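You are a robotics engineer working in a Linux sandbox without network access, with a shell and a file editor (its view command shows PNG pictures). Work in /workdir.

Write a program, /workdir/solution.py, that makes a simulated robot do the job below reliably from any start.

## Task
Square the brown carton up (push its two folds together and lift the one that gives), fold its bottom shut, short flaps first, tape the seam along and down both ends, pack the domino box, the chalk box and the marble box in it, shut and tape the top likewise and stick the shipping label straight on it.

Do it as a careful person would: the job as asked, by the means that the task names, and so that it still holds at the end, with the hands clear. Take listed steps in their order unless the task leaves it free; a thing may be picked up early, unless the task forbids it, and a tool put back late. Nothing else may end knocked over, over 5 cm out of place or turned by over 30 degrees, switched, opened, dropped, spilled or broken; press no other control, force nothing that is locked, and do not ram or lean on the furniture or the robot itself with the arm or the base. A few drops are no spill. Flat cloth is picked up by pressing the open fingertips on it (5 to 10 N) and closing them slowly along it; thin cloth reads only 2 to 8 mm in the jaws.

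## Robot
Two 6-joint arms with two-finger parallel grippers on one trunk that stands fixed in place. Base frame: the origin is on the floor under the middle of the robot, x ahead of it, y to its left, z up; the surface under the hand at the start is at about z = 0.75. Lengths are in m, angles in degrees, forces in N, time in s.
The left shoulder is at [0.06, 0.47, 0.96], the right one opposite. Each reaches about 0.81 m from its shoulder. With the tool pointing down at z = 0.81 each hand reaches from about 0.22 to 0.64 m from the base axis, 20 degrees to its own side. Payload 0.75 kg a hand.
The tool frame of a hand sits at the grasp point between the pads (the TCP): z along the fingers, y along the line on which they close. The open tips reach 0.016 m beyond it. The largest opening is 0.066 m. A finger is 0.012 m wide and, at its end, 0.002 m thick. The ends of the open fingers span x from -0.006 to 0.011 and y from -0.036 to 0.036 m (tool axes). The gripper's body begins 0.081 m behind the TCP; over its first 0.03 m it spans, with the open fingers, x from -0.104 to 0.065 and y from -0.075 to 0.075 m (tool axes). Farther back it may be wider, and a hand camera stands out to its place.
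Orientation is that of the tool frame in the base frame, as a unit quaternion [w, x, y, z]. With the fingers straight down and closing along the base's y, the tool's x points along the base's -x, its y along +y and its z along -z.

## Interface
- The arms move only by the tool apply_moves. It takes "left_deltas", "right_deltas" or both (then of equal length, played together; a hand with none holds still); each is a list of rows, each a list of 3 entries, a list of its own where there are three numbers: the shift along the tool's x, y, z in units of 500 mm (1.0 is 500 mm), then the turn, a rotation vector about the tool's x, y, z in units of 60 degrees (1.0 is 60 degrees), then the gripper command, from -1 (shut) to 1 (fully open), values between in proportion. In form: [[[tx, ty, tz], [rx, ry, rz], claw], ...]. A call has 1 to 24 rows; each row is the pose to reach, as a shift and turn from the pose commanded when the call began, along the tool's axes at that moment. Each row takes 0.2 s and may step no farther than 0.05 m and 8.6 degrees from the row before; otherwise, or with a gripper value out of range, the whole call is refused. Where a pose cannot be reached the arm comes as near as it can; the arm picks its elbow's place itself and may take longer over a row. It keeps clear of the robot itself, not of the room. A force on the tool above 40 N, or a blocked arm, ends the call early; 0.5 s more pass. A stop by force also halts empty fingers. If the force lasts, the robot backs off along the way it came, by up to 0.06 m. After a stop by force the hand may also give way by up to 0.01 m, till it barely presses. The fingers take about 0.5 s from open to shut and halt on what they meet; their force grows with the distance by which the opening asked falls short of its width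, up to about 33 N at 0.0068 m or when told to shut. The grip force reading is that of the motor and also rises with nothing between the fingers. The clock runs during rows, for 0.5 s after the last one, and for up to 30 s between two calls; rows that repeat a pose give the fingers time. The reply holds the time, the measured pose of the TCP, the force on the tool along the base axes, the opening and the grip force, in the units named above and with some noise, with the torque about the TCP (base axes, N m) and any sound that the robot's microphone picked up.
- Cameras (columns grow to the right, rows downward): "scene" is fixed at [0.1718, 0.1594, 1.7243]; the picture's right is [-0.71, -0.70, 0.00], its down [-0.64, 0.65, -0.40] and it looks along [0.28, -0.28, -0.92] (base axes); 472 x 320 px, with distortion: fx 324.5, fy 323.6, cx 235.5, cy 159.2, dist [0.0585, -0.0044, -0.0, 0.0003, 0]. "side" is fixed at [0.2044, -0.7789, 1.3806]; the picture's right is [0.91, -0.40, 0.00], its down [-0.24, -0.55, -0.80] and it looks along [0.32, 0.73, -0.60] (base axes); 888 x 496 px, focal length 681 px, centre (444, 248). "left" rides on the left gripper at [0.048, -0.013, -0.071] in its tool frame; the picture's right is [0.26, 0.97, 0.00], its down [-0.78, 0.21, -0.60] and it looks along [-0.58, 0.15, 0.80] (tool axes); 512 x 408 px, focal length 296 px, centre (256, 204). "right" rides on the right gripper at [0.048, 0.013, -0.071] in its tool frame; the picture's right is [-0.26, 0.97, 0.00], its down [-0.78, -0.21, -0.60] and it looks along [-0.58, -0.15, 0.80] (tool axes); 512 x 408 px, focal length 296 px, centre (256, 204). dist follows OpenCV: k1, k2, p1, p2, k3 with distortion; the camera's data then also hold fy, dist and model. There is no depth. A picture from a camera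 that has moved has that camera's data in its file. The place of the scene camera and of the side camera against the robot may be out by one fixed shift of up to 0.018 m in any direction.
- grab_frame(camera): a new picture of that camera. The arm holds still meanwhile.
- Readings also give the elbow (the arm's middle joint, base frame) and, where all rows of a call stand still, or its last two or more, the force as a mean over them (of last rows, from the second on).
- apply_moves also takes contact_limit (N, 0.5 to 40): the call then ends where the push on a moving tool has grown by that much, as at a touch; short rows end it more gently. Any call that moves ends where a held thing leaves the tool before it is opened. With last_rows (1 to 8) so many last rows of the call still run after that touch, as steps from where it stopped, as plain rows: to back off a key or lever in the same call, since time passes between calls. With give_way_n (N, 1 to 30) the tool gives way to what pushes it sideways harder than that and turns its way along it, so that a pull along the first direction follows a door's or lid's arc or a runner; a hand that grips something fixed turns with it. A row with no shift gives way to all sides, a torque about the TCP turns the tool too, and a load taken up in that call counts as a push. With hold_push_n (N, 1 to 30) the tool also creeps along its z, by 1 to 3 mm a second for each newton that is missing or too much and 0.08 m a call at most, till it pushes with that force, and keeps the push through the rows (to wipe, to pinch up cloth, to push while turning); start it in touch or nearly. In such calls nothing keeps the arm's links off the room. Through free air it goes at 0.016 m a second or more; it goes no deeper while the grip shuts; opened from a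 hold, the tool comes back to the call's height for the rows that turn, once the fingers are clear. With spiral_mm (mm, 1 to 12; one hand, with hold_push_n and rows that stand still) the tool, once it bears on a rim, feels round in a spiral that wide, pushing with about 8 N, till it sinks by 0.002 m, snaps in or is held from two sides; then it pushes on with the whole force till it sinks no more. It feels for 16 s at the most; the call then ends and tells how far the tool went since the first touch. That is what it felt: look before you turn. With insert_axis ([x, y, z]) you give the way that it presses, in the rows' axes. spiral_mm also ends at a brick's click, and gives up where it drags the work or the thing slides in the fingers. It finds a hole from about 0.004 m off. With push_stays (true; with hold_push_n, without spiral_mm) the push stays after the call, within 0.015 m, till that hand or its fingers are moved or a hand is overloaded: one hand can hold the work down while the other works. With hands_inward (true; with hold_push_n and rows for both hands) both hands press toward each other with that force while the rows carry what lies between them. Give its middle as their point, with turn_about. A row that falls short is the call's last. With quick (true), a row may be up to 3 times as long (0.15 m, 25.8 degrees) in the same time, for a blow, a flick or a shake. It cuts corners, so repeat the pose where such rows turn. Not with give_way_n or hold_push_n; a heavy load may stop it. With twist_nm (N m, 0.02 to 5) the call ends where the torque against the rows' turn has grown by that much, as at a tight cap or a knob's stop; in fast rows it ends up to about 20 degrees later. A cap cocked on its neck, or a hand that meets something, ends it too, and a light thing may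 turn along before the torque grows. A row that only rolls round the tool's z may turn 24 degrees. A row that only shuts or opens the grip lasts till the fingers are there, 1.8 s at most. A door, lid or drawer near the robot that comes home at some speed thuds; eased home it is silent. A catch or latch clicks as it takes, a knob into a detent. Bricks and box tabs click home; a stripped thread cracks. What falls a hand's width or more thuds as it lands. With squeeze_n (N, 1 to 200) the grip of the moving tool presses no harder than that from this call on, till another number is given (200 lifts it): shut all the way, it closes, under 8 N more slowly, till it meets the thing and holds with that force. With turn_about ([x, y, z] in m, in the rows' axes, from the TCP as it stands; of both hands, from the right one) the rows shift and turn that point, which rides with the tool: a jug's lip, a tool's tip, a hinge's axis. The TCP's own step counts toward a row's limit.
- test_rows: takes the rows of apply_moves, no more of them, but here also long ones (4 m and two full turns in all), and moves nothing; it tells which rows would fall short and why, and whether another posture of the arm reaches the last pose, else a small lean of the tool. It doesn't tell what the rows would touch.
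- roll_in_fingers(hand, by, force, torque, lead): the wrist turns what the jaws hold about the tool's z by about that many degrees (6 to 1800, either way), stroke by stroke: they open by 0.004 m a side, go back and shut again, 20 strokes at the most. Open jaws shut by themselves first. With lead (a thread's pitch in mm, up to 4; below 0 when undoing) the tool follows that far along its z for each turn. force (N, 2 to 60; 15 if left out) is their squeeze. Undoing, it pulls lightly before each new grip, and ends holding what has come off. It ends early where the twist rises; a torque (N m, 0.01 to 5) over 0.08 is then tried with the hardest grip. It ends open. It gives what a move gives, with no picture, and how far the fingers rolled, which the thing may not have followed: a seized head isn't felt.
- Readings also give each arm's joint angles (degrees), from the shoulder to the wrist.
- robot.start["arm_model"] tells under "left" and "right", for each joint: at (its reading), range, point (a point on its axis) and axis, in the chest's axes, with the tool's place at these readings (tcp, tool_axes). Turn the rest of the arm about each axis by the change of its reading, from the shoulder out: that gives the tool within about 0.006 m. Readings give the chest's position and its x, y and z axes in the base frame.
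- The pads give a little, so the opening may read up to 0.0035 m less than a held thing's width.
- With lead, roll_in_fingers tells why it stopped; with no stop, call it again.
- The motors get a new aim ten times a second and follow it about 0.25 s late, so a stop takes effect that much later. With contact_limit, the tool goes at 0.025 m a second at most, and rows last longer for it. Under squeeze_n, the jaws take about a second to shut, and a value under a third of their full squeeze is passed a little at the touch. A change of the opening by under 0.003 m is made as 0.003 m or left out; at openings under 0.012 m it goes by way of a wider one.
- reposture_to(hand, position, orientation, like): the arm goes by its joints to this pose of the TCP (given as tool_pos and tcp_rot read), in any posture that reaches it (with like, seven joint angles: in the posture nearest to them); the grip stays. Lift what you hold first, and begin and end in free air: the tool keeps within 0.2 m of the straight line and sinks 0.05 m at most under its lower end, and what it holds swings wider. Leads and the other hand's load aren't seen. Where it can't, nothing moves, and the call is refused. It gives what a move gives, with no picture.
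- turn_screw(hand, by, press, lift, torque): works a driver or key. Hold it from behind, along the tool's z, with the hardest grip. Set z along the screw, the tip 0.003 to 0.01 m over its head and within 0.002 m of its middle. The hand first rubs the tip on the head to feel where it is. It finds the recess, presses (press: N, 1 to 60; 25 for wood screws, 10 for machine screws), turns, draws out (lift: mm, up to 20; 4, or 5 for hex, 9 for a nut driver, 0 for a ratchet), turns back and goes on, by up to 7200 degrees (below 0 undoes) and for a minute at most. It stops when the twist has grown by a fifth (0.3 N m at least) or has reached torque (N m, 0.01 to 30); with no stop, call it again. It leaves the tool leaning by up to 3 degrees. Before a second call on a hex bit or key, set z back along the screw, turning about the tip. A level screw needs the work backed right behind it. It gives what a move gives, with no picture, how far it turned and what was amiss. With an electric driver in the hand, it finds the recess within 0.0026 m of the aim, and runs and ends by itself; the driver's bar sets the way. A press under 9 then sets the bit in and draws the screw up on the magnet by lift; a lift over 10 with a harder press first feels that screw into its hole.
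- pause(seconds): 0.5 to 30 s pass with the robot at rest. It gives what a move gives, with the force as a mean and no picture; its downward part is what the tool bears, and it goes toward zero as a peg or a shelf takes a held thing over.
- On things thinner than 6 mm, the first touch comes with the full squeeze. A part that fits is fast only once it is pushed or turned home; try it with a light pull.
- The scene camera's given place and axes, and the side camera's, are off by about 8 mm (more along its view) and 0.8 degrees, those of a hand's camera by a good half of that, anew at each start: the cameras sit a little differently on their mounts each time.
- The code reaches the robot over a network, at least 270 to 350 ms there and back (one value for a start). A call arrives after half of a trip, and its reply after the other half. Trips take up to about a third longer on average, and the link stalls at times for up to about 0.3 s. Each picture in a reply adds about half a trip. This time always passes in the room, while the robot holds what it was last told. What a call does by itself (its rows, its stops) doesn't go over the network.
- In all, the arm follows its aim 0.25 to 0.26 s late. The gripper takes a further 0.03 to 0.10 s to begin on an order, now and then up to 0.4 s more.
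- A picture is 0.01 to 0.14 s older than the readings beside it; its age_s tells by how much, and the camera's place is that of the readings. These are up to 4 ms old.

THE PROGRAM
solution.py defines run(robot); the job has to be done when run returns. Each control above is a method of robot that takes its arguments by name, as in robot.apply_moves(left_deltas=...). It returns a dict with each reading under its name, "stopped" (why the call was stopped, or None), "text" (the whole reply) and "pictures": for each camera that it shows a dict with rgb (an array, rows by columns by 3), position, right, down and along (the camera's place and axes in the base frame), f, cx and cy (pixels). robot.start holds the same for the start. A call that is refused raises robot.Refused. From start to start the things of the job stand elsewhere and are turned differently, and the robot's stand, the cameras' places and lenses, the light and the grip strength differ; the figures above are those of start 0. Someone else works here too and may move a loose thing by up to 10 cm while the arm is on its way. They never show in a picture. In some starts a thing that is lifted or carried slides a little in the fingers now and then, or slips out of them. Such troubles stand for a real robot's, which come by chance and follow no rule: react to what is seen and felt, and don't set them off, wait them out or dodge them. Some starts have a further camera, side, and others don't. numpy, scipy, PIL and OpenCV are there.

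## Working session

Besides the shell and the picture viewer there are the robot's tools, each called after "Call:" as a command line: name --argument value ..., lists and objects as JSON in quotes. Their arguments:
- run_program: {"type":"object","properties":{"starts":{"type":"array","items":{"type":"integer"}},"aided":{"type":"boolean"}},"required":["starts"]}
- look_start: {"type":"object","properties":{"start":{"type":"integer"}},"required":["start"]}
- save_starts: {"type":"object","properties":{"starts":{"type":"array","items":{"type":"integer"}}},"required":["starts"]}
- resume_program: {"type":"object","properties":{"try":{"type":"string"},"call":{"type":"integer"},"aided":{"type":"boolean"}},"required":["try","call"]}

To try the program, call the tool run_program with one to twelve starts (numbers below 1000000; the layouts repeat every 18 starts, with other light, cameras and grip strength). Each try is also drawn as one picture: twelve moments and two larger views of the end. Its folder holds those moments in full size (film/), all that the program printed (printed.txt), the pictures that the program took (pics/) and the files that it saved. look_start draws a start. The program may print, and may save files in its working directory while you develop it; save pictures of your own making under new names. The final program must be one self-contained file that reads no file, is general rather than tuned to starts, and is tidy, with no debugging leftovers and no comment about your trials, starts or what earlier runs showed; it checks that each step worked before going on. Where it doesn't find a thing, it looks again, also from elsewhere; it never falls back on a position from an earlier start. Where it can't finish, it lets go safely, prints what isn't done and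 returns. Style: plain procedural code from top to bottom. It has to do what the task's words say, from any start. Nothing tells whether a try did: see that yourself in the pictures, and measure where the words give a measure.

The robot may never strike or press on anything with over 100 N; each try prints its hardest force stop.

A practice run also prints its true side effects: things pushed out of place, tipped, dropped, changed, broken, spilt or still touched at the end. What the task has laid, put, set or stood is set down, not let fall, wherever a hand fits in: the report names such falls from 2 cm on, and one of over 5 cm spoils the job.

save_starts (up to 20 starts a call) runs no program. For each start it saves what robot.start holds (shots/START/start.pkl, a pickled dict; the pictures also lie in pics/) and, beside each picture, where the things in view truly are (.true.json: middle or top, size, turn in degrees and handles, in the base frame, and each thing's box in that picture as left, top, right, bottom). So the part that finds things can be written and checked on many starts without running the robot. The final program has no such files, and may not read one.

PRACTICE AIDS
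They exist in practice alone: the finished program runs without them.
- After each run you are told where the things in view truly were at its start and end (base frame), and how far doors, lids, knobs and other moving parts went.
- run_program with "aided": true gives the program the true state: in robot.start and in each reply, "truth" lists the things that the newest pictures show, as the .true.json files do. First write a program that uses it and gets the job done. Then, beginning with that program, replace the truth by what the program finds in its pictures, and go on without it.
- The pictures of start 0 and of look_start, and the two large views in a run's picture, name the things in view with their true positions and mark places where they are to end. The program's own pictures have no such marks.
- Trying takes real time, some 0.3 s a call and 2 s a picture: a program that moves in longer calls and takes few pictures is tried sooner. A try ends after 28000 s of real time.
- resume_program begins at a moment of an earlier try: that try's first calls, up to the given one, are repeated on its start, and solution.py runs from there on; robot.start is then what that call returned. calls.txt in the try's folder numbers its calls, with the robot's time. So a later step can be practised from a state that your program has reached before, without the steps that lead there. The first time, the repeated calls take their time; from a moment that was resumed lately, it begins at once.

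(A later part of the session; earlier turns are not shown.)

```bash
cd /workdir && cat dev/dbg.py dev/u.py dev/mk.sh dev/dry.py dev/mosaic0.py dev/lay.py
```

```text
# ---- dev only
import pickle, os, time
np.set_printoptions(precision=4, suppress=True, linewidth=170)
DBG={'n':0,'T':{},'quiet':False}
START=int(os.getcwd().split('start')[-1]) if 'start' in os.getcwd() else -1
_call=call; _picture=picture
def call(name,**kw):
    r=_call(name,**kw); DBG['n']+=1
    if r.get('truth'):
        DBG['now']={t['name']:t for t in r['truth']}; DBG['T'].update(DBG['now'])
    if 'time' in r:
        extra=[l for l in r['text'].split('\n') if not l.startswith(('time','left_','right_','chest','left joints','right joints','stops so far'))]
        if extra and not DBG['quiet']: print('   >>',DBG['n'],[e[:150] for e in extra])
    return r
_play=play
def play(tracks,**o):
    ok=_play(tracks,**o)
    if ok:
        with open('log.pkl','ab') as f: pickle.dump({h:dict(q=read_joints(h),c=inverse(h,*S[h]['command'],near=read_joints(h)),F=S['read'][h+'_wrist_force'],T=S['read'][h+'_torque'],off=S[h]['offset']) for h in HANDS},f)
    return ok
def picture(hand):
    s=_picture(hand); pickle.dump(dict(s,n=DBG['n'],truth=DBG.get('now')),open('shot_%03d.pkl'%DBG['n'],'wb')); return s
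def mark(name):
    print('MARK',name,'call',DBG['n']); pickle.dump(({k:v for k,v in S.items() if k!='robot'},DBG),open(f'state_{name}.pkl','wb'))
def resume(robot,run,name):
    a,b=pickle.load(open(f'/workdir/runs/{run}/state_{name}.pkl','rb')); S.update(a); DBG.update(b); S['robot']=robot
    for h in HANDS:
        if 'push' not in S[h]: empty(h); S[h]['push']=np.zeros(3)
def truth_start(robot):
    DBG['now']={t['name']:t for t in robot.start.get('truth') or []}; DBG['T'].update(DBG['now'])
def show(tag='',hands='lr'):
    for h in HANDS:
        if h[0] in hands:
            p,R=pose(h); a=aim(h)
            print(DBG['n'],tag,h[0],np.round(p*1000).astype(int),'err',np.round((p-a[0])*1000,1),np.round(turn_of(R@a[1].T),1),'F',S['read'][h+'_wrist_force'],'gap',gap(h),S['read']['stopped'] or '')
def carton(tag=''):
    T=DBG['now']; s=' '.join(''.join(w[:2] for w in n.split()[2:])+'=%.0f'%t['now'] for n,t in sorted(T.items()) if 'now' in t)
    c=T.get('brown carton'); print('    carton',tag,(c['centre'],c['yaw'],c['tilt']) if c else None,s)
def side(): call('grab_frame',camera='side' if 'side' in DBG.get('cams',['side']) else 'scene')
def fixcal():
    for h in HANDS: S[h]['friction']=np.ones(6)
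def look_pose(hand,eye,target,down):
    Rc=axes_zy(np.array(target)-np.array(eye),np.array(down,float))@turn([-10,0,0]); R=Rc@S[hand]['mount'][1].T
    return np.array(eye)-R@S[hand]['mount'][0],R
DOWN=np.diag([-1.,1,-1])
def A(*v): return np.array(v,float)
def ctruth(T=None):
    """front wall centre, axes (u,v,w), theta, flaps from whatever truth parts are listed"""
    T=T or DBG['now']; P={n[13:]:t for n,t in T.items() if n.startswith('brown carton ') and 'pivot' in t}
    w=[P[n]['now'] for n in('left wall','right wall') if n in P]+[180-P[n]['now'] for n in('back wall',) if n in P]
    t=w[0] if w else DBG.get('theta',90); DBG['theta']=t
    e=A(-cosd(t),0,sind(t)); n=A(sind(t),0,cosd(t)); a=A(.11,0,.0015); b=A(-.11,0,.0015); U,V=X,Y
    M={'left wall':(a+.15*e,-V),'right wall':(b,-V),'back wall':(b+.15*e,-V)}
    for end,s in(('bottom',-1),('top',1)):
        M[f'front {end} flap']=(s*.0505*V,-s*U); M[f'back {end} flap']=(b+.15*e+A(.11,0,.00175)+s*.0505*V,s*U)
        M[f'left {end} flap']=(a+.075*e+n*.00175+s*.047*V,-s*e); M[f'right {end} flap']=(b+.075*e-n*.00175+s*.047*V,s*e)
    ks=[k for k in P if k in M]
    if len(ks)<2: return None
    # (u,v,w) is left-handed: mirror v to fit
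    F=A(1,-1,1); m=np.array([M[k][0]*F for k in ks]); d=np.array([P[k]['pivot'] for k in ks])
    H=(d-d.mean(0)).T@(m-m.mean(0))+0.01*sum(np.outer(P[k]['axis'],M[k][1]*F) for k in ks)
    Uu,_,Vt=np.linalg.svd(H); R=Uu@np.diag([1,1,np.linalg.det(Uu@Vt)])@Vt
    return d.mean(0)-R@m.mean(0),R*F,t,{''.join(x[0] if x not in('back','bottom') else x[:2] for x in k.split()[:2]):P[k]['now'] for k in ks if 'flap' in k}
def carton(tag=''):
    c=ctruth()
    if c is None: print('    carton',tag,'not listed'); return
    O,R,t,f=c; mid=O+R@A(-.075*cosd(t),0,.075*sind(t)+.0015)
    print('    carton',tag,'mid',np.round(mid*1000).astype(int),'u',np.round(R[:,0],2),'v',np.round(R[:,1],2),'th %.1f'%t,' '.join('%s=%.0f'%kv for kv in sorted(f.items())))
ramp=lambda t,a,b: float(np.clip((t-a)/(b-a),0,1))
def cframe():
    O,R,t,f=ctruth(); return O+R@A(-.075*cosd(t),0,.075*sind(t)+.0015),np.column_stack([R[:,0],R[:,2],R[:,1]])
def qs(tag=''): print('    q',tag,[np.round(joints(h)).astype(int).tolist() for h in HANDS])
BOX=A(.1135,.0785,.1255)
def turned_path(C,K,C1,K1,lift=0.035,n=18):
    spin=turn_of(K1@K.T); out=[(C+Z*lift*f,K) for f in(.3,.65,1)]
    for f in np.linspace(0,1,n)[1:]:
        T=turn(spin*f)@K; c=C+(C1-C)*f; c[2]=.75+lift+np.abs(T[2])@BOX; out.append((c,T))
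    return out
def short_pose(C,out,phi,yaw,r=0.05,lean=None):
    lean=30-16*ramp(phi,10,110) if lean is None else lean
    hinge=C+out*0.1118+Z*0.047; d=Z*cosd(phi)-out*sind(phi); n=out*cosd(phi)+Z*sind(phi)
    z=-Z*cosd(lean)-out*sind(lean); R=turn(z*yaw)@axes_zx(z,-out)
    return (*placed(hinge+d*r+n*(0.002+0.004*abs(cosd(phi))),R,(0.002,0,TIP)),-1.0)
def arcs(P,a,b,d,**k):
    T=[P(x) for x in np.linspace(a,b,int(abs(b-a)/d)+1)[1:]]; follow(**{h:[t[h] for t in T] for h in T[0]},**k)
def seam():
    if 'fake' in DBG: return DBG['fake']
    C,K=cframe(); t=K[:,0]*np.sign(K[:,0]@heading(160)); t=unit(t*A(1,1,0)); return C,t,np.cross(t,Z)
def on_flap(hinge,out,phi,r,off):
    return hinge+(Z*cosd(phi)-out*sind(phi))*r+(out*cosd(phi)+Z*sind(phi))*off
def goto(h,P,*then):
    W=postures(h,[P,*then])
    if not W: raise Failed(f'no posture {h} '+str([[(lambda q:None if q is None else np.round(q).astype(int).tolist())(inverse(h,x[0],x[1],near=A(0,0,0,0,b,0))) for x in ([P,*then][::max(1,len(then)//4)])] for b in(900,-900)]))
    reposture(h,W[0][0]); move(**{h:P})
def raised(P,d): return (P[0]+d,*P[1:3])

def expect(C,t): pass
GA=-0.048
ROLLER=A(-(0.1415-GA),-0.0335,-0.004)
def gunR(n,t):
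    a=-Z*cosd(n)+t*sind(n); b=-Z*sind(n)-t*cosd(n); return np.column_stack([-a,b,np.cross(-a,b)])
GUNPTS=np.array([(GA-a,b+0.017,z) for z in(-0.033,0.026) for a,b in [(.037+.0535*cosd(k),.009+.0535*sind(k)) for k in range(0,360,30)]+[(.1415+.012*cosd(k),-.0505+.012*sind(k)) for k in range(0,360,60)]+[(.13,-.0245),(0,-.035),(.07,-.05)]]+[(GA-a,b,z) for a in(-.153,-.12,-.09) for b in(-.012,.012) for z in(-.018,.01)])
def gun():
    g=DBG['now'].get('red tape gun')
    if not g: print('   no gun'); return
    p,R=pose('right'); c=R.T@(g['centre']-p); hd=R.T@(g['handles'][0]-p); d=c-hd
    print('    gun in tool',np.round(c*1000),np.round(hd*1000),'pivot %.0f inplane %.0f'%(np.degrees(np.arctan2(d[2],-d[0])),np.degrees(np.arcsin(d[1]/norm(d)))-10.3),[n for n in DBG['now'] if 'tape' in n and 'gun' not in n])

def leaning(t,w,along,across): return unit(-t*np.tan(np.radians(along))-w*np.tan(np.radians(across))-Z)
def flaps(): return ctruth()[3] if S['robot'] else {}
def real(): return S['robot'] is not None
def roller_true():
    g=DBG['now'].get('red tape gun')
    if not g: return None
    p,R=pose('right'); return ROLLER+R.T@(g['centre']-p)-A(-.048,.017,-.004)
def where(tag=''):
    r=roller_true(); C,t,w=seam(); p,R=pose('right')
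    if r is None: print(tag,'no gun listed'); return
    d=p+R@r-C; print(DBG['n'],tag,'roller u,w,z',np.round(A(d@t,d@w,d[2])*1000),'n %.0f'%np.degrees(np.arcsin(-R[:,0]@t)),'F',S['read']['right_wrist_force'],'T',S['read']['right_torque'],'gap',gap('right'),[n for n in DBG['now'] if 'tape' in n and 'gun' not in n])
def scene(): call('grab_frame',camera='scene')
def gun_frame():
    g=DBG['now'].get('red tape gun')
    if not g: return None
    p,R=pose('right'); d=unit(np.array(g['centre'])-g['handles'][0]); z=unit(R[:,2]-d*(d@R[:,2])); a=turn(z*10.3)@d
    return np.array(g['centre']),a,np.cross(-z,a),z
def where(tag=''):
    f=gun_frame(); C,t,w=seam(); p,R=pose('right')
    if f is None: print(tag,'no gun listed'); return
    G,a,b,z=f; C,K=cframe(); up=K[:,2]*np.sign(K[2,2]); t=K[:,0]*np.sign(K[:,0]@t); d=G+a*.1415-b*.0505-C; ax=R[:,0]*np.sign(R[:,0]@a)
    print(DBG['n'],tag,'roller',np.round(A(d@t,d@w,d@up)*1000),'n %.0f gun %.0f piv %.0f'%(np.degrees(np.arcsin(ax@t)),np.degrees(np.arcsin(a@t)),np.degrees(np.arcsin(a@R[:,2]))),'err',np.round(A(t,w,Z)@(p-aim('right')[0])*1000),'F',np.round(A(t,w,Z)@S['read']['right_wrist_force'],1),'Tz %.2f'%(R[:,2]@S['read']['right_torque']),'gap',gap('right'),'C',np.round(C*1000),[n for n in DBG['now'] if 'tape' in n and 'gun' not in n] or '')
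def roller_true():
    G,a,b,z=gun_frame(); p,R=pose('right'); return R.T@(G+a*.1415-b*.0505-p)
GA=-0.046
def gunR(n,t):
    a=-Z*cosd(n)+t*sind(n); b=-Z*sind(n)-t*cosd(n); return np.column_stack([a,-b,np.cross(b,a)])
def gpt(a,b,z=0): return A(a-GA,-(b+0.017),z-0.006)
ROLLER=gpt(.1415,-.0505)
GUNPTS=np.array([gpt(a,b,z) for z in(-0.029,0.029) for a,b in [(.037+.0535*cosd(k),.009+.0535*sind(k)) for k in range(0,360,30)]+[(.1415+.012*cosd(k),-.0505+.012*sind(k)) for k in range(0,360,60)]+[(.13,-.0245),(0,-.035),(.07,-.05)]]+[gpt(a,b,z) for a in(-.153,-.12,-.09) for b in(-.029,-.005) for z in(-.014,.014)])
def gun(tag=''):
    f=gun_frame()
    if f is None: print('   no gun'); return
    G,a,b,z=f; p,R=pose('right'); g=DBG['now']['red tape gun']
    print('    gun',tag,'grip point off',np.round((R.T@(G+a*GA-b*.017-p))*1000),'pivot %.0f inplane %.0f'%(np.degrees(np.arcsin(a@R[:,2])),np.degrees(np.arcsin(a@R[:,1]))),'tilt',g['tilt'],'foot',g['foot_top_z'][0],'gap',gap('right'),'F',S['read']['right_wrist_force'],S['read']['right_grasp_force'])
import os,sys
for f in sorted(os.listdir('/workdir/src')):
    if f.endswith('.py') and f[0]!='z': exec(open('/workdir/src/'+f).read())
import pickle,glob
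np.set_printoptions(precision=4, suppress=True, linewidth=170)
def A(*v): return np.array(v,float)
def shots_of(run): return [pickle.load(open(f,'rb')) for f in sorted(glob.glob(f'/workdir/runs/{run}/shot_*.pkl'))]
def state(run,name):
    a,b=pickle.load(open(f'/workdir/runs/{run}/state_{name}.pkl','rb')); S.update(a); return b
def rect(s,O,a,b,na,nb,res):
    i,j=np.meshgrid(np.arange(na),np.arange(nb)); m=project(s,O+i[...,None]*res*a+j[...,None]*res*b).astype(np.float32)
    return cv2.remap(s['rgb'],m[...,0],m[...,1],cv2.INTER_CUBIC)
def save(ims,cols=None,name='a'):
    cols=cols or len(ims); H=max(i.shape[0] for i in ims); W=max(i.shape[1] for i in ims); M=np.zeros(((len(ims)+cols-1)//cols*H,cols*W,3),np.uint8)
    for k,i in enumerate(ims):
        if i.ndim==2: i=np.dstack([i]*3)
        M[k//cols*H:k//cols*H+i.shape[0],k%cols*W:k%cols*W+i.shape[1]]=i
    cv2.imwrite(f'/workdir/v/{name}.png',M[:,:,::-1])
import json
def layout(k):
    T={}
    for f in sorted(glob.glob(f'/workdir/shots/{k}/pics/*.true.json')):
        for t in json.load(open(f))['things']: T.setdefault(t['name'],t)
    return T
def draw(shot,shapes,others=(),scale=1.0,mask=True):
    im=shot['rgb'].copy()
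    if mask: im[free_view(shot)==0]//=2
    im=cv2.resize(im,None,fx=scale,fy=scale,interpolation=cv2.INTER_CUBIC)
    for sh,col in zip(shapes,[(255,0,255),(0,255,255),(255,255,0),(0,0,255)]*5):
        for a,b in (project(shot,sh[0][in_sight(shot,sh,others)])+.5)*scale-.5:
            if max(abs(a).max(),abs(b).max())<3000: cv2.line(im,tuple((a*16).astype(int)),tuple(((a+(b-a)*.5)*16).astype(int)),col,1,cv2.LINE_AA,4)
    return im
def finger_masks(s):
    p,R=s['tool']; f=FINGER+[0,s['gap']/2,0]; return [p+f@R.T,p+(f*[1,-1,1])@R.T]
#!/bin/bash
# mk.sh experiment.py : solution.py = src (without z_) + dbg + experiment
cd /workdir; cat $(ls src/[a-y]*.py) dev/dbg.py dev/$1 > solution.py; python -m py_compile solution.py
# dry.py eN.py : runs an experiment on a kinematic mock; prints reach failures and smallest clearances per call
import sys,os,traceback,builtins
exec(open('/workdir/dev/u.py').read())
os.makedirs('/tmp/dry',exist_ok=True); os.chdir('/tmp/dry')
exec(open('/workdir/dev/dbg.py').read()); exec(open('/workdir/dev/'+sys.argv[1]).read())
def yawR(a): return turn(Z*a)
def room1():
    n=turn(Y*30)
    return dict(TRUNK,table=block([.6,0,.70],[.86,2,.1]),stand=block(A(.59,-.167,.75)+n@A(.003,0,.15),[.006,.425,.3],n),
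        feeder=block([.513,.226,.793],[.12,.118,.076],yawR(-95)),domino=block([.273,.247,.773],[.14,.05,.034],yawR(-98)),
        chalk=block([.361,.214,.77],[.09,.054,.028],yawR(-91)),marble=block([.375,.323,.778],[.055,.055,.045]),**({} if S['right']['load'] is not None else dict(gun=block([.37,-.41,.788],[.31,.125,.064],yawR(10)))))
def line():
    f=[x for x in traceback.extract_stack() if x.name=='run']; return f[-1].lineno if f else 0
def play(tracks,**o):
    worst={}; q5=99; lim=99
    for k in range(max(map(len,tracks.values()))):
        for h,tr in tracks.items(): S[h]['aim'],S[h]['grip'],S[h]['push']=tr[min(k,len(tr)-1)]
        B={h:body(h,S[h]['aim'],S[h]['grip'],S[h]['load']) for h in HANDS}
        for h in tracks:
            q=S[h]['aim']; q5=min(q5,abs(q[4])); lim=min(lim,(q-LIMITS[:,0]).min(),(LIMITS[:,1]-q).min())
            for n,d in clearances(B[h],room1()).items(): worst[h[0]+':'+n]=min(worst.get(h[0]+':'+n,9),d)
        worst['arms']=min(worst.get('arms',9),apart(*B.values()))
    bad=' '.join('%s=%.0f'%(k,v*1000) for k,v in worst.items() if v<0.025)+(' q5=%.0f'%q5 if q5<20 else '')+(' lim=%.0f'%lim if lim<8 else '')
    if bad.strip() or '-v' in sys.argv: builtins.print('line',line(),bad,[np.round(S[h]['aim']).astype(int).tolist() for h in tracks])
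    return True
def reposture(h,q):
    if q is None: raise Failed('reposture unreachable')
    q0=S[h]['aim']
    if S[h]['load'] is not None: play({h:[(q0+(q-q0)*f,S[h]['grip'],0*Z) for f in np.linspace(0,1,30)]})
    S[h]['aim']=q
def call(n,**k): return S['read']
def joints(h): return S[h]['aim']
where=scene=show=carton=side=mark=picture=qs=gun=lambda *a,**k:None
def expect(C,t): DBG['fake']=(C,t,np.cross(t,Z))
print=lambda *a,**k:None
try: run(None); builtins.print('ok')
except Failed as e: builtins.print('FAILED line',[x.lineno for x in traceback.extract_tb(e.__traceback__) if x.name=='run'],e)
exec(open('/workdir/dev/u.py').read())
ims=[]
for k in (1,7,0):
    state(f'009_start{k}','cal'); P=S['spots']; Q=P[(P[:,2]>0.78)&(P[:,0]>0.55)&(P[:,1]<0.12)]
    best=None
    rng=np.random.default_rng(0)
    for i in range(500):
        a,b,c=Q[rng.choice(len(Q),3,replace=False)]; n=unit(np.cross(b-a,c-a)); m=np.abs((Q-a)@n)<0.003
        if best is None or m.sum()>best.sum(): best=m
    G=Q[best]; n=np.linalg.svd(G-G.mean(0))[2][2]; n*=np.sign(n[2]); c=G.mean(0)
    print(k,len(P),len(Q),best.sum(),n,'lean',np.degrees(np.arcsin(n[2])),'x at table',c[0]+(c[2]-0.75)*n[2]/n[0],G.min(0),G.max(0))
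    # mosaic top view at z=.75
    acc=[]
    for s in S['survey']:
        i,j=np.meshgrid(np.arange(650),np.arange(400)); W=A(0.9,0.6,0.75)-i[...,None]*0.002*Y-j[...,None]*0.002*X
        m=project(s,W).astype(np.float32); im=cv2.remap(s['rgb'],m[...,0],m[...,1],cv2.INTER_LINEAR).astype(np.float32)
        ok=(m[...,0]>0)&(m[...,0]<511)&(m[...,1]>0)&(m[...,1]<407)&(((W-s['p'])@s['R'][:,2])>0.02)&(im.max(-1)>70)
        im[~ok]=np.nan; acc.append(im)
    import warnings; warnings.simplefilter('ignore')
    ims.append(np.nan_to_num(np.nanmedian(acc,0)).astype(np.uint8))
save(ims,2)
import json,glob,numpy as np
def layout(k):
    T={}
    for f in sorted(glob.glob(f'/workdir/shots/{k}/pics/*.true.json')):
        for t in json.load(open(f))['things']: T.setdefault(t['name'],t)
    return T
if __name__=='__main__':
    names=set()
    for k in range(18):
        T=layout(k); names|=set(T); s=f'{k:2d}'
        for n in ['brown carton front bottom flap','black packing board','green side board','red tape gun','label feeder','domino box','chalk box','marble box']:
            t=T.get(n)
            s+=' | '+(('%4d %4d %4d'%(t['centre'][0]*1000,t['centre'][1]*1000,t.get('yaw',T.get('brown carton inside',{}).get('yaw',0)))) if t else ' '*14)
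        print(s)
    print(names)
    for n in ['green side board','red tape gun','label feeder']: print([layout(k).get(n) for k in range(18) if n in layout(k)][0])
```

```bash
cd /workdir && for n in 14 15 23 29 30 35 36 37 38 40 41 42; do echo "#### e$n"; cat dev/e$n.py; done
```

```text
#### e14
ramp=lambda t,a,b: float(np.clip((t-a)/(b-a),0,1))
EDGE={'left':A(-0.003,0,TIP),'right':A(0.008,0,TIP)}
def run(robot):
    resume(robot,'013_start1','down'); DBG['quiet']=True
    O=A(0.362,-0.008,0.75); u=Y; g=claw(0.03)
    def tip(h,du,z,lean):
        R=axes_zx(-Z*cosd(lean)+SIDE[h]*u*sind(lean),u); return (*placed(O+u*du+Z*z,R,EDGE[h]),g)
    edges=lambda: np.array([pose(h)[0]+pose(h)[1]@EDGE[h]-O for h in HANDS])
    span=lambda: norm(edges()[0]-edges()[1])
    move(left=(aim('left')[0]+Z*0.05,aim('left')[1]),right=(aim('right')[0]+Z*0.05,aim('right')[1]))
    swing(left=tip('left',0.124,0.05,12),right=tip('right',-0.272,0.05,12))
    move(left=tip('left',0.124,0.012,12),right=tip('right',-0.272,0.012,12))
    move(left=tip('left',0.124,-0.004,12),right=tip('right',-0.272,-0.005,12),step=0.006,hold=1)
    z0=edges()[:,2]-0.0023; print('floor',z0); z0[1]-=0.006; want=A(0.0038,0.0092); z=z0+want
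    for k in range(2):
        move(left=tip('left',0.12-0.003*k,z[0],12),right=tip('right',-0.269+0.003*k,z[1],12),step=0.004,hold=1); e=edges()[:,2]-z0-want; z=z-0.7*e; print(e)
    dz=z-want
    move(left=tip('left',0.108,z[0],12),right=tip('right',-0.258,z[1],12),step=0.004,hold=1); print(edges()[:,2]-z0); show('touch')
    move(left=tip('left',0.108,z[0],12),right=tip('right',-0.255,z[1]+0.012,12),step=0.004,hold=1); print(span()); show('lift'); carton()
    move(left=tip('left',0.106,z[0]+0.001,12),right=tip('right',-0.245,z[1]+0.016,12),step=0.004,hold=2); print(span()); show('squeeze'); carton()
    move(left=tip('left',0.106,z[0]+0.001,12),right=tip('right',-0.245,z[1]+0.034,12),step=0.004,hold=2); print(span()); show('up'); carton()
    if ctruth()[2]<3: return
    def both(t):
        s=0.15*(1-cosd(min(t,82)))
        L=tip('left',0.11-s-0.003+0.004*ramp(t,40,70),dz[0]+0.003+0.005*ramp(t,45,65),12+35*ramp(t,45,88))
        return L,tip('right',-0.11-s-0.15*cosd(t)+0.009-0.005*ramp(t,70,110),z0[1]+0.0045+0.15*sind(t)-0.005*ramp(t,50,85),12-12*ramp(t,40,90))
    for a0,a1,d in((17,47,5),(50,70,4),(73,88,3)):
        P=[both(t) for t in range(a0,a1+1,d)]; follow(left=[p[0] for p in P],right=[p[1] for p in P]); show(a1); carton()
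    mark('a88'); picture('right')
    p,R=aim('left'); move(left=(p+u*0.03+Z*0.01,R),step=0.01); carton(); move(left=(p+u*0.12+Z*0.2,R)); show('free','r'); carton()
    for a0,a1 in((92,112),(116,132)):
        follow(right=[both(t)[1] for t in range(a0,a1+1,4)]); show(a1,'r'); carton()
    side(); mark('a132')
    follow(right=[(both(t)[1][0]+Z*0.02*ramp(-t,-132,-105),both(t)[1][1]) for t in range(128,100,-4)]); show('back','r'); carton()
    shift('right',Z*0.05); carton(); call('pause',seconds=10); carton(); side(); mark('square')
#### e15
ramp=lambda t,a,b: float(np.clip((t-a)/(b-a),0,1))
EDGE={'left':A(-0.003,0,TIP),'right':A(0.008,0,TIP)}
def run(robot):
    resume(robot,'025_start1','a132'); DBG['quiet']=True
    O=A(0.362,-0.008,0.75); u=Y; g=claw(0.03); s=0.107
    def tip(t,dz=0,du=0):
        R=axes_zx(-Z,u); return (*placed(O+u*(-0.11-s-0.15*cosd(t)+0.002+du)+Z*(-0.0036+0.0035+0.15*sind(t)+0.001+dz),R,EDGE['right']),g)
    def back(t0):
        follow(right=[tip(t,0.012*ramp(-t,-t0,-t0+30),-0.012*ramp(-t,-t0+20,-t0+50)) for t in range(t0,68,-5)],hold=3); carton('rest')
    def bend(t1,wait):
        t=int(ctruth()[2]); move(right=tip(t,0.004,-0.008),step=0.01); move(right=tip(t,0.0,-0.002),step=0.005)
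        follow(right=[tip(x,-0.004*ramp(x,t,t+15)) for x in np.linspace(t,t1,14)],hold=1); carton('bent'); show('','r')
        if wait: call('pause',seconds=wait)
    call('pause',seconds=8); carton('held'); back(132)
    bend(140,0); back(140)
    bend(140,8); back(140)
    bend(148,0); back(148)
    shift('right',Z*0.05); call('pause',seconds=20); carton(); side(); mark('square')
#### e23
def run(robot):
    resume(robot,'027_start1','square'); DBG['quiet']=False; C,K=cframe(); h='right'
    z=(K[:,2]*cosd(25)+K[:,0]*sind(25))*cosd(8)-Z*sind(8); R=axes_zy(z,-Z); p=C+K@A(0,.0765,-.1075)
    rel=A(0,.0765,-.1075),K.T@axes_zy(z*A(1,1,0),-Z)
    u=heading(148-180); K1=np.column_stack([u,np.cross(-Z,u),-Z]); C1=A(.40,-.14,.75+.1255)
    path=[(c+k@rel[0],k@rel[1]) for c,k in turned_path(C,K,C1,K1,n=20)]
    goto(h,(p-z*0.05+Z*0.06,R,claw(0.04)),*path)
    move(right=(p-z*0.05,R)); move(right=(p,R),step=0.015,hold=1); set_grip(h,-1,hold=4); follow(right=path)
    move(right=(C1+K1@rel[0]-Z*0.001,K1@rel[1]),step=0.008,hold=1)
    set_grip(h,claw(0.03)); shift(h,Z*0.08); carton(); mark('stand'); expect(C1,-u); C,t,w=seam()
    RR=axes_zx(w*sind(40)-Z*cosd(40)-t*0.1,t); s=-np.sign(RR[2,1])
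    def right(phi,g=0.066):
        return (*placed(on_flap(C-t*0.112+Z*0.047,-t,phi,0.055,0.002+0.009*max(0,cosd(phi)))+w*0.060,RR,(0.0025,s*(g/2+0.001),TIP)),claw(g))
    RL=axes_zx(-t*cosd(46)-Z*sind(46),-Z)
    def left(phi):
        return (*placed(on_flap(C+t*0.112+Z*0.047,t,phi,0.055-0.011*ramp(phi,30,90),0.002)-w*0.005,RL,(0.007,0,TIP)),-1.0)
    RA=axes_zx(turn(-Z*35)@(-t*cosd(50)-Z*sind(50)),-Z); sa=-np.sign(RA[:,1]@w)
    def flapA(phi,r=0.06): return (*placed(on_flap(C+w*0.0765+Z*0.0505,w,phi,r,0.002)+t*0.085,RA,(0.007,sa*0.035,TIP)),1.0)
    goto('right',raised(right(-15),Z*0.04-t*0.01),right(90)); goto('left',raised(left(-15),Z*0.05+t*0.02),left(90),flapA(40),flapA(90))
    P=lambda phi: dict(left=left(phi),right=right(phi))
    move(**P(-15),step=0.02); show('ready'); qs(); side()
    arcs(P,-15,50,5,hold=1); show('50'); carton()
    arcs(P,50,97,5,hold=1); show('97'); carton(); side()
    follow(right=[right(97,g) for g in np.linspace(0.066,0.014,9)],hold=2); show('closed'); carton(); side(); mark('trapped')
    shift('left',-RL[:,2]*0.08+Z*0.02); carton()
    move(left=raised(flapA(25),Z*0.05+t*0.06))
    move(left=raised(flapA(25),Z*0.02+w*0.01))
    move(left=flapA(40),step=0.008,hold=1); show('takeover'); carton(); qs(); side()
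    p,R=aim('right'); move(right=(p-R[:,2]*0.09,R,claw(0.02)),step=0.015); carton()
    arcs(lambda phi: dict(left=flapA(phi)),40,92,5,hold=1); show('A'); carton(); side(); mark('A')
    RB=axes_zx(w*cosd(50)-Z*sind(50),t)
    def flapB(phi): return (*placed(on_flap(C-w*0.0765+Z*0.0505,-w,phi,0.055,0.003)-t*0.05,RB,(0.002,0,TIP)),-1.0)
    move(right=raised(flapB(-20),Z*0.07))
    move(right=flapB(-15),step=0.02)
    arcs(lambda phi: dict(right=flapB(phi)),-15,93,5,hold=1); show('B'); carton(); side()
    shift('left',-w*0.043,step=0.005,hold=1); shift('left',-Z*0.003,hold=1); show('over'); carton()
    shift('right',Z*0.1-w*0.08); carton(); side(); qs(); mark('shut')
    G=A(0.358,-0.389,0.785); a=heading(10); b=np.cross(Z,a); DBG['load']=None
    P=G+a*GA-b*0.017-Z*0.004; R=axes_zx(-Z,-a)
    R1=gunR(-55,t); N=ROLLER+A(0,0,0.029); N0=P+R@N; path=[placed(N0+Z*0.012*np.sqrt(1-Rk[2,2]**2),Rk,N) for _,Rk in between((P,R),(P,R1),18)]
    over=placed(C-t*0.15+Z*0.11,gunR(5,t),ROLLER)
    goto('right',(P+Z*0.15,R,1.0),*path,*between(path[-1],over,5)); move(right=(P,R),step=0.02); set_grip('right',-1,hold=4); gun(); DBG['load']=GUNPTS
    follow(right=path); gun()
    shift('right',Z*0.22)
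    move(right=over); show('over'); gun(); side(); mark('gun')
#### e29
def edge_press(hinge,out,back,phi):
    pitch=90-13*ramp(phi,35,55)-25*ramp(phi,76,92); s=0.022-0.040*ramp(phi,48,76)
    R=axes_zx(-back*sind(pitch)-Z*cosd(pitch),-Z)
    at=on_flap(hinge,out,max(phi,0),0.075+min(s,0),0.002)+out*0.075*sind(max(-phi,0))+Z*0.005*ramp(-phi,0,15)
    push=(-Z*4.2-out*1.5*(1-ramp(phi,35,60)))*ramp(phi,-5,22)
    return (*placed(at,R,(0.008+0.3*max(s,0),0,TIP-max(s,0))),-1.0,push)
def run(robot):
    resume(robot,'036_start1','stand'); C,t,w=seam()
    def shortpush(out,phi): return -(out*cosd(phi)+Z*sind(phi))*3*ramp(phi,0,30)
    def right(phi):
        R=axes_zy(leaning(t,w,-8-12*ramp(phi,20,90),-15),t)
        return (*placed(on_flap(C-t*0.112+Z*0.047,-t,phi,0.056,0.002)+w*0.018,R,(0.0025,-0.033,TIP)),1.0,shortpush(-t,phi))
    RL=axes_zx(leaning(t,w,46,0),-Z)
    def left(phi):
        return (*placed(on_flap(C+t*0.112+Z*0.047,t,phi,0.056-0.016*ramp(phi,50,100),0.002)+w*0.018,RL,(0.007,0,TIP)),-1.0,shortpush(t,phi))
    RH=axes_zy(leaning(t,w,-20,-15),t)
    def both(u,up,dw=0,F=0): return (*placed(C+t*u+w*(0.010+dw)+Z*(0.049+up),RH,(0.0025,0.034,TIP)),1.0,-Z*F)
    flapA=lambda phi: edge_press(C+w*0.0765+Z*0.0505+t*0.075,w,unit(w+t*0.5),phi)
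    flapB=lambda phi: edge_press(C-w*0.0765+Z*0.0505-t*0.02,-w,unit(-w-t*0.4),phi)
    goto('right',raised(right(-15),Z*0.04),right(90),both(0.047,0)); goto('left',raised(left(-15),Z*0.05+t*0.02),left(90))
    P=lambda phi: dict(left=left(phi),right=right(phi))
    move(**P(-15),step=0.02)
    arcs(P,-15,50,5,hold=1); carton()
    if abs(ctruth()[2]-90)>6: return
    arcs(P,50,100,4,hold=1); show('100'); carton()
    move(right=both(0.030,0.004,0.004,3),step=0.005)
    move(right=both(0.047,-0.013,0,5.5),step=0.005,hold=1); show('both','r'); carton()
    move(left=raised(left(100),Z*0.09+t*0.07))
    goto('left',raised(flapA(-20),Z*0.04+w*0.01),*[flapA(k) for k in range(0,91,10)]); move(left=flapA(-20),step=0.015); carton(); mark('held')
    if min(flaps().get('lbo',90),flaps().get('rbo',90))<88: return
    arcs(lambda phi: dict(left=flapA(phi)),-20,28,4,hold=1); show('A28','l'); carton()
    arcs(lambda phi: dict(left=flapA(phi)),28,50,4,hold=1); show('A50'); carton(); side()
    if flaps().get('fbo',50)<38: return
    move(right=both(0.04,0.05,-0.008),step=0.01); move(right=both(0.03,0.13,-0.04)); carton()
    arcs(lambda phi: dict(left=flapA(phi)),50,75,4,hold=1); show('A75','l'); carton()
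    arcs(lambda phi: dict(left=flapA(phi)),75,90,3); shift('left',0*Z,-Z*9,hold=1); show('A','l'); carton(); mark('A')
    if flaps().get('fbo',90)<84: return
    C,t,w=seam()
    goto('right',raised(flapB(-20),Z*0.05-w*0.01),*[flapB(k) for k in range(0,91,10)]); move(right=flapB(-20),step=0.015)
    arcs(lambda phi: dict(right=flapB(phi)),-20,50,4,hold=1); show('B50','r'); carton()
    arcs(lambda phi: dict(right=flapB(phi)),50,90,4); shift('right',0*Z,-Z*6,hold=1); show('B'); carton(); side(); mark('B')
#### e30
def edge_press(hinge,out,back,phi,pitch,s):
    R=axes_zx(-back*sind(pitch)-Z*cosd(pitch),-Z)
    at=on_flap(hinge,out,max(phi,0),0.075,0.002)+out*0.075*sind(max(-phi,0))+Z*0.005*ramp(-phi,0,15)
    push=(-Z*5-out*1.5*(1-ramp(phi,45,70)))*ramp(phi,-5,22)
    return (*placed(at,R,(0.008+0.3*s,0,TIP-s)),-1.0,push)
def run(robot):
    resume(robot,'043_start1','held'); C,t,w=seam()
    RH=axes_zy(leaning(t,w,-20,-15),t)
    def both(u,up,dw=0,F=0): return (*placed(C+t*u+w*(0.010+dw)+Z*(0.049+up),RH,(0.0025,0.034,TIP)),1.0,-Z*F)
    flapA=lambda phi: edge_press(C+w*0.0765+Z*0.0505+t*0.085,w,unit(w+t*0.65),phi,90-14*ramp(phi,45,70),0.022)
    flapB=lambda phi: edge_press(C-w*0.0765+Z*0.0505+t*0.09,-w,unit(w+t*0.65),phi,57+14*ramp(phi,45,85),0.035)
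    move(left=flapA(-20),step=0.015)
    arcs(lambda phi: dict(left=flapA(phi)),-20,55,4,hold=1); show('A55'); carton()
    if flaps().get('fbo',50)<38: return
    move(right=both(0.04,0.05,-0.008),step=0.01); move(right=both(0.02,0.11,-0.01)); carton()
    arcs(lambda phi: dict(left=flapA(phi)),55,86,4,hold=1); show('A','l'); carton(); side()
    if flaps().get('fbo',90)<78: return
    C,t,w=seam()
    RV=axes_zy(leaning(t,w,-15,-10),t); onA=(*placed(C-t*0.07+w*0.035+Z*0.0523,RV,(0.0025,0,TIP)),-1.0)
    move(right=raised(onA,Z*0.09)); move(right=raised(onA,Z*0.008),step=0.02); move(right=(*onA,-Z*11),step=0.003,hold=1); show('onA','r'); carton(); mark('A')
    shift('left',Z*0.12)
    move(left=raised(flapB(-10),Z*0.03)); move(left=flapB(-10),step=0.01); qs()
    arcs(lambda phi: dict(left=flapB(phi)),-10,50,4,hold=1); show('B50','l'); carton()
    arcs(lambda phi: dict(left=flapB(phi)),50,90,4); shift('left',0*Z,-Z*10,hold=1); show('B'); carton(); side()
    shift('right',Z*0.12-w*0.05); show('alone','l'); carton(); side(); mark('B')
#### e35
def run(robot):
    resume(robot,'044_start1','B'); C,t,w=seam()
    G=A(0.358,-0.389,0.785); a=heading(10); b=np.cross(Z,a)
    P=G+a*GA-b*0.017-Z*0.006; R0=axes_zx(-Z,a); R=turn(a*11)@R0
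    R1=gunR(-62,heading(155)); N=gpt(.1415,-.058,.029); N0=P+R0@N
    path=[placed(N0+Z*0.010*np.sqrt(1-Rk[2,2]**2),Rk,N) for _,Rk in between((P,R),(P,R1),18)]
    over=placed(C-t*0.15+Z*0.13,gunR(10,t),ROLLER)
    shift('right',Z*0.05)
    goto('right',(P-R[:,2]*0.09,R,claw(0.05)),(P,R),*path)
    move(right=(P,R),step=0.02,hold=1); gun('open'); set_grip('right',-1,hold=4); gun('shut'); picture('right'); call('pause',seconds=4); gun('wait'); picture('right')
    S['right'].update(load=GUNPTS,point=ROLLER)
    for k in(0,6,12): follow(right=path[k:k+6]); gun(k); picture('right')
    S['right'].update(weight=(Z*4.5,gpt(.027,0)))
    move(right=(path[-1][0]+Z*0.12,gunR(-75,heading(155)))); gun('lifted'); qs()
    swing_joints({'right':(A(-5,-12,112,90,35,120),-1.0)}); swing_joints({'right':(A(0,-12,105,90,20,-90),-1.0)}); gun('high')
    reposture('right',A(0,-12,105,-90,-20,90)); gun('flipped'); qs()
    swing(right=over); show('over'); gun(); where(); side(); qs(); picture('right'); mark('gun')
    U,H=0.1135+0.012,0.0525+0.012
    def at(u,z,n,F=0*Z): return (*placed(C+t*u+Z*z,gunR(n,t),ROLLER),-1.0,F)
    if real(): return
    move(right=at(-U,0,15)); move(right=at(-U,H,15)); move(right=at(0,H,-30)); move(right=at(U,H,-60)); move(right=at(U,0,-64)); move(right=at(U,0,-30))
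#### e36
def run(robot):
    resume(robot,'044_start1','B'); C,t,w=seam(); DBG['n']=129
    S['right'].update(load=GUNPTS,point=ROLLER,weight=(Z*4.5,gpt(.027,0)),grip=-1.0)
    if real(): S['read']=robot.start; sync('right')
    else: S['right']['aim']=A(0,-12,105,90,20,-90)
    over=placed(C-t*0.15+Z*0.13,gunR(10,t),ROLLER)
    for q in((0,-12,102,0,16,0),(0,-12,102,0,-16,0),(0,-12,105,-85,-40,88)):
        print(swing_joints({'right':(A(*q),-1.0)})); qs(); gun()
    swing(right=over); show('over'); gun(); where(); side(); qs(); picture('right'); mark('gun')
#### e37
def run(robot):
    resume(robot,'051_start1','gun'); C,t,w=seam()
    RO=roller_true() if real() else ROLLER; S['right']['point']=RO; print(RO)
    def at(u,z,n,F=0*Z): return (*placed(C+t*u+Z*z,gunR(n,t)@turn(Y*5),RO),-1.0,F)
    U,H=0.1135+0.012,0.0525+0.012
    move(right=at(-U-0.012,0.0,14),step=0.02,hold=1); where('near')
    move(right=at(-U,0.0,14,t*8),step=0.003,hold=2); where('press')
    move(right=at(-U,H-0.012,14,t*8),step=0.006); where('up')
    move(right=at(-U+0.004,H+0.006,14,t*6),step=0.004); where('corner')
    move(right=at(-U+0.034,H+0.003,12),step=0.004); where('over')
    move(right=at(-U+0.034,H,8,-Z*7),step=0.004); where('press')
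    move(right=at(-0.01,H,-22,-Z*8),step=0.008); where('mid'); carton()
    if real() and (gun_frame()[0]-C)@t<-0.03: return
    shift('left',Z*0.05+w*0.06+t*0.02); carton(); mark('mid')
    RL=axes_zx(leaning(t,w,10,48),-Z); onA=(*placed(C+t*0.0+w*0.060+Z*0.0523,RL,(0.007,0,TIP)),-1.0)
    goto('left',raised(onA,Z*0.04+w*0.03),onA); move(left=raised(onA,Z*0.005),step=0.02); move(left=(*onA,-Z*12),step=0.003,hold=1); show('onA','l'); carton()
    move(right=at(0.06,H,-45,-Z*9),step=0.008); where('60')
    move(right=at(U-0.012,H,-56,-Z*8),step=0.008,hold=1); where('end'); carton(); side(); mark('end')
    move(right=at(U,H-0.006,-56,-Z*4-t*2),step=0.004); where('corner')
    move(right=at(U,H-0.02,-56,-t*6),step=0.004); where('round')
    move(right=at(U,0.0,-56,-t*6),step=0.006,hold=1); where('down'); carton(); side(); scene(); mark('down')
    for n in(-48,-40,-32,-24):
        move(right=at(U,0.0,n,-t*5),step=0.006,hold=1); where('cut')
    side()
    move(right=at(U+0.03,0.0,-30),step=0.006,hold=1); where('off'); carton(); side(); scene()
#### e38
def run(robot):
    resume(robot,'053_start1','end'); C,t,w=seam()
    RO=roller_true() if real() else ROLLER; S['right']['point']=RO; print(RO)
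    def at(u,z,n,F=0*Z): return (*placed(C+t*u+Z*z,gunR(n,t)@turn(Y*5),RO),-1.0,F)
    U,H=0.1135+0.012,0.0525+0.012
    move(right=at(U+0.008,H-0.004,-54),step=0.004); where('corner')
    move(right=at(U+0.006,H-0.026,-54),step=0.004); where('round')
    move(right=at(U,H-0.026,-54,-t*10),step=0.003); where('press')
    move(right=at(U,-0.008,-54,-t*10),step=0.006,hold=1); where('down'); carton(); side(); scene(); mark('down')
    for n in(-48,-42,-36,-30):
        move(right=at(U,-0.008,n,-t*9),step=0.006,hold=1); where('cut')
        cut=real() and 'snap' in S['read']['text']
        if cut: break
    side()
    move(right=at(U+0.03,0.0,-30),step=0.006,hold=1); where('off'); carton()
    if real() and not cut: return
    move(right=at(U+0.01,0.11,-25)); shift('left',Z*0.08+w*0.06+t*0.06); mark('cut')
    swing(left=(A(.36,.15,1.1),axes_zx(leaning(t,w,10,35),-Z)))
    for q in((0,-12,102,0,-16,0),(0,-12,102,0,16,0),(-10,-12,122,90,55,130)): swing_joints({'right':(A(*q),-1.0)})
    scene(); side()
    G=A(0.358,-0.389,0.785); a=heading(10); b=np.cross(Z,a)
    P=G+a*(GA+0.004)-b*0.017-Z*0.003; R0=axes_zx(-Z,a); R=turn(a*11)@R0
    R1=gunR(-62,heading(155)); N=gpt(.1415,-.058,.029); N0=P+R0@N
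    path=[placed(N0+Z*0.010*np.sqrt(1-Rk[2,2]**2),Rk,N) for _,Rk in between((P,R),(P,R1),18)]
    swing(right=(path[-1][0]+Z*0.10,gunR(-75,heading(155)))); move(right=path[-1],step=0.02); gun('down')
    S['right']['weight']=(0*Z,0*Z)
    follow(right=path[::-1]+[(P,R)],hold=1); gun('laid'); set_grip('right',claw(0.05),hold=3); gun('open'); empty('right')
    move(right=(P-R[:,2]*0.1,R)); mark('back')
    set_grip('left',1.0); goto('left',look_pose('left',C+t*0.2+Z*0.13+w*0.03,C+t*0.11+Z*0.02,Z)); picture('left')
    goto('right',look_pose('right',C-t*0.17+Z*0.14-w*0.08,C-t*0.11+Z*0.02,w)); picture('right')
#### e40
def run(robot):
    resume(robot,'055_start1','back'); C,t,w=seam()
    P0=C+t*0.055+Z*0.035; P1=A(.47,-.13,0); h0=yaw_of(t)
    corners=np.array([t*a+Z*b for a in(-.1685,.0585) for b in(-.1605,.017)])
    def hands(P,a,out,F,w):
        RL=turn(w*a)@axes_zx(-w,-Z); RR=axes_zx(w*cosd(8)-Z*sind(8),-Z)
        return dict(left=(*placed(P+w*(0.0785+out),RL,(0.002,0,TIP+0.001)),1.0,-w*F),right=(*placed(P-w*(0.0785+out),RR,(0.002,0,TIP+0.001)),-1.0,w*F))
    def at(a,lift,out=0,F=9):
        P=P0+(P1-P0)*a/90; P[2]=0.75+lift-(corners@turn(w*a).T)[:,2].min(); return hands(P,a,out,F,turn(Z*(180-h0)*a/90)@w)
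    for h in HANDS: goto(h,raised(at(0,0,0.03,0)[h],Z*0.1),*[at(a,0.02)[h] for a in range(0,91,15)])
    move(**at(0,0,0.02,0)); move(**at(0,0,0,0),step=0.006); move(**at(0,0),step=0.0006,hold=1); show('squeeze'); carton()
    move(**at(0,0.02),step=0.005); carton()
    for a in(0,30,60): arcs(lambda a:at(a,0.02),a,a+30,5); show(a+30); carton(); side()
    move(**at(90,-0.002),step=0.005,hold=1); show('down'); carton()
    move(**at(90,-0.002,0.003,0),step=0.001); move(**at(90,0,0.03,0)); carton(); mark('end')
    if real() and abs(cframe()[1][2,0])<0.95: return
    t,w=-X,Y
    for h in HANDS: shift(h,Z*0.13-SIDE[h]*w*0.03)
    swing(left=(A(.36,.2,1.1),axes_zx(-Z-Y*0.4,-X)))
    C2=cframe()[0] if real() else P1+t*0.035+Z*.8635
    z=(-t*cosd(25)+w*sind(25)); R=axes_zy(z*cosd(8)-Z*sind(8),-Z); R0=axes_zy(z,-Z); rel=t*0.104+Z*0.112
    t1=heading(165); T1=turn(Z*(165-yaw_of(t)))@turn(w*90); C1=A(.41,-.16,.75+.0525)
    box=np.array([t*a+w*b+Z*c for a in(-.0525,.1255) for b in(-.0785,.0785) for c in(-.1135,.1135)])
    path=[(C2+rel+Z*0.03*f,R0) for f in(.3,.65,1)]
    for f in np.linspace(0,1,18)[1:]:
        T=turn(turn_of(T1)*f); c=C2+(C1-C2)*f; c[2]=.78-(box@T.T)[:,2].min(); path.append((c+T@rel,T@R0))
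    p=C2+rel
    goto('right',(p-z*0.05+Z*0.06,R,claw(0.04)),*path)
    move(right=(p-z*0.05,R)); move(right=(p,R),step=0.015,hold=1); set_grip('right',-1,hold=4); show('pinched','r'); carton()
    follow(right=path[:10]); carton(); side(); follow(right=path[10:]); carton()
    move(right=(C1+T1@rel-Z*0.001,T1@R0),step=0.008,hold=1); carton()
    set_grip('right',claw(0.03)); shift('right',Z*0.08); carton(); side(); qs(); mark('up')
#### e41
def run(robot):
    resume(robot,'057_start1','up'); C,t,w=seam()
    def flare(h,phi):
        out=-SIDE[h]*w; back=unit(out+t*(0.6 if h=='left' else 0.3)); R=axes_zx(-back*sind(48)-Z*cosd(48),-Z); s=0.022
        at=on_flap(C+out*0.0765+Z*0.0505+t*0.01,-out,phi,0.075,0.002)+Z*0.006*ramp(-phi,0,12)
        return (*placed(at,R,(0.008+0.3*s,0,TIP-s)),-1.0,(-Z*4+out*2*(1-ramp(phi,45,70)))*ramp(phi,-5,22))
    P=lambda phi:{h:flare(h,phi) for h in HANDS}
    shift('right',Z*0.05)
    for h in HANDS: goto(h,raised(flare(h,-10),Z*0.05),*[flare(h,k) for k in range(0,91,15)])
    move(**P(-10),step=0.012); carton()
    arcs(P,-10,40,5,hold=1); show('40'); carton(); side()
    arcs(P,40,85,5,hold=1); show('85'); carton(); side()
    arcs(lambda phi:{h:flare(h,phi)[:3] for h in HANDS},85,30,6); move(**{h:raised(flare(h,30),Z*0.07) for h in HANDS}); carton(); mark('flared')
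    if real() and max(flaps().get('ft',-50),flaps().get('bat',-50))>-20: return
    C,t,w=seam()
    items=[(A(.273,.247,.79),-98,.034,0.030,0,0.007,0.005),(A(.361,.214,.784),-91,.028,0.033,0,0.041,0.0),(A(.375,.323,.801),-87,.045,-0.071,25,0.007,0)]
    M=A(.245,.04,.75); park=(A(.33,-.33,1.05),DOWN,1.0); swing(right=park)
    for k,(top,yaw,H,u,lean,floor,off) in enumerate(items):
        M=A(.30,.03,.75) if lean else A(.255,.04,.75); R=axes_zx(-Z,-heading(yaw)); p=top+Z*(TIP-0.016); RM=axes_zx(-Z,-X)
        goto('left',(p+Z*0.07,R,1.0),*between((p,R),(M+Z*H,RM),5)); move(left=(p,R),step=0.015,hold=1); set_grip('left',-1,hold=6,squeeze_n=12); show('grip','l')
        shift('left',Z*0.05,step=0.02); move(left=(M+Z*(H+0.05),RM)); move(left=(M+Z*(H-0.001),RM),step=0.012,hold=1); set_grip('left',1.0); shift('left',Z*0.08); swing(left=(A(.3,.3,.98),DOWN))
        name=['domino box','chalk box','marble box'][k]
        it=DBG['now'].get(name); print(it and (it['centre'],it['yaw'])); c=A(*it['centre'][:2],.75) if it and real() else M
        R=axes_zx(-Z*cosd(lean)+X*sind(lean),-X); G=placed(c+Z*(H-0.012)+X*off,R,(0.002,0,TIP))
        T=turn(Z*(yaw_of(t)-180)); base=C-Z*0.0525; at=lambda u,z: placed(base+t*u+Z*(z+H-0.012),T@R,(0.002,0,TIP))
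        goto('right',(G[0]+Z*0.15,R,1.0),G,at(u,0.2),at(u,floor)); move(right=G,step=0.02,hold=1); set_grip('right',-1,hold=6,squeeze_n=12); show('grip','r')
        shift('right',Z*0.19); u0=0.018 if lean==0 else -0.05; move(right=at(u0,0.19)); picture('right'); move(right=at(u0,0.075),step=0.015,hold=1); show('in','r'); carton()
        move(right=at(u,0.07),step=0.005); move(right=at(u,floor-0.002),step=0.008,hold=1); show('down','r'); side()
        set_grip('right',claw(gap('right')+0.011) if real() else 1.0,hold=3); move(right=at((u+u0)/2,0.08),step=0.012); move(right=at(u0,0.2)); picture('right'); carton()
        it=DBG['now'].get(name)
        if it: print(name,np.round(A(t,w,Z)@(it['centre']-base)*1000),it['yaw'],it['tilt'])
        swing(right=park)
    scene(); mark('packed')
#### e42
def run(robot):
    resume(robot,'058_start1','packed'); C,t,w=seam()
    L=A(.487,.228,.831); f=heading(-5); s=np.cross(Z,f)
    goto('left',look_pose('left',L-f*0.02+Z*0.15,L-f*0.0,f)); picture('left')
    goto('left',look_pose('left',L-f*0.14+Z*0.075,L-f*0.03,Z)); picture('left')
    def grip(d,up,pitch,g):
        R=axes_zy(f*cosd(pitch)-Z*sind(pitch),Z); return (*placed(L+f*(-0.057+d)+Z*up,R,(0.002,0,TIP)),g)
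    def lab(tag):
        print(tag,np.round(pose('left')[0]*1000),S['read']['left_wrist_force'],gap('left'),[{k:v for k,v in x.items() if k in('name','centre','yaw','tilt','size')} for n,x in DBG['now'].items() if 'label' in n and 'feeder' not in n])
    g=claw(0.035)
    goto('left',grip(-0.03,0.03,25,g),grip(0.012,0,25,g)); move(left=grip(-0.015,0.002,22,g),hold=1); picture('left'); move(left=grip(0.014,-0.003,22,g),step=0.008,hold=1); lab('at'); picture('left'); side()
    set_grip('left',-1,hold=4,squeeze_n=200); lab('shut'); picture('left'); mark('pinched')
    for k in range(3):
        move(left=grip(0.014-0.01*(k+1),0.015*(k+1),22,-1),step=0.005,hold=1); lab(k); picture('left'); side()
    move(left=grip(-0.06,0.08,22,-1),step=0.008,hold=1); lab('free'); picture('left'); side(); mark('peeled')
```

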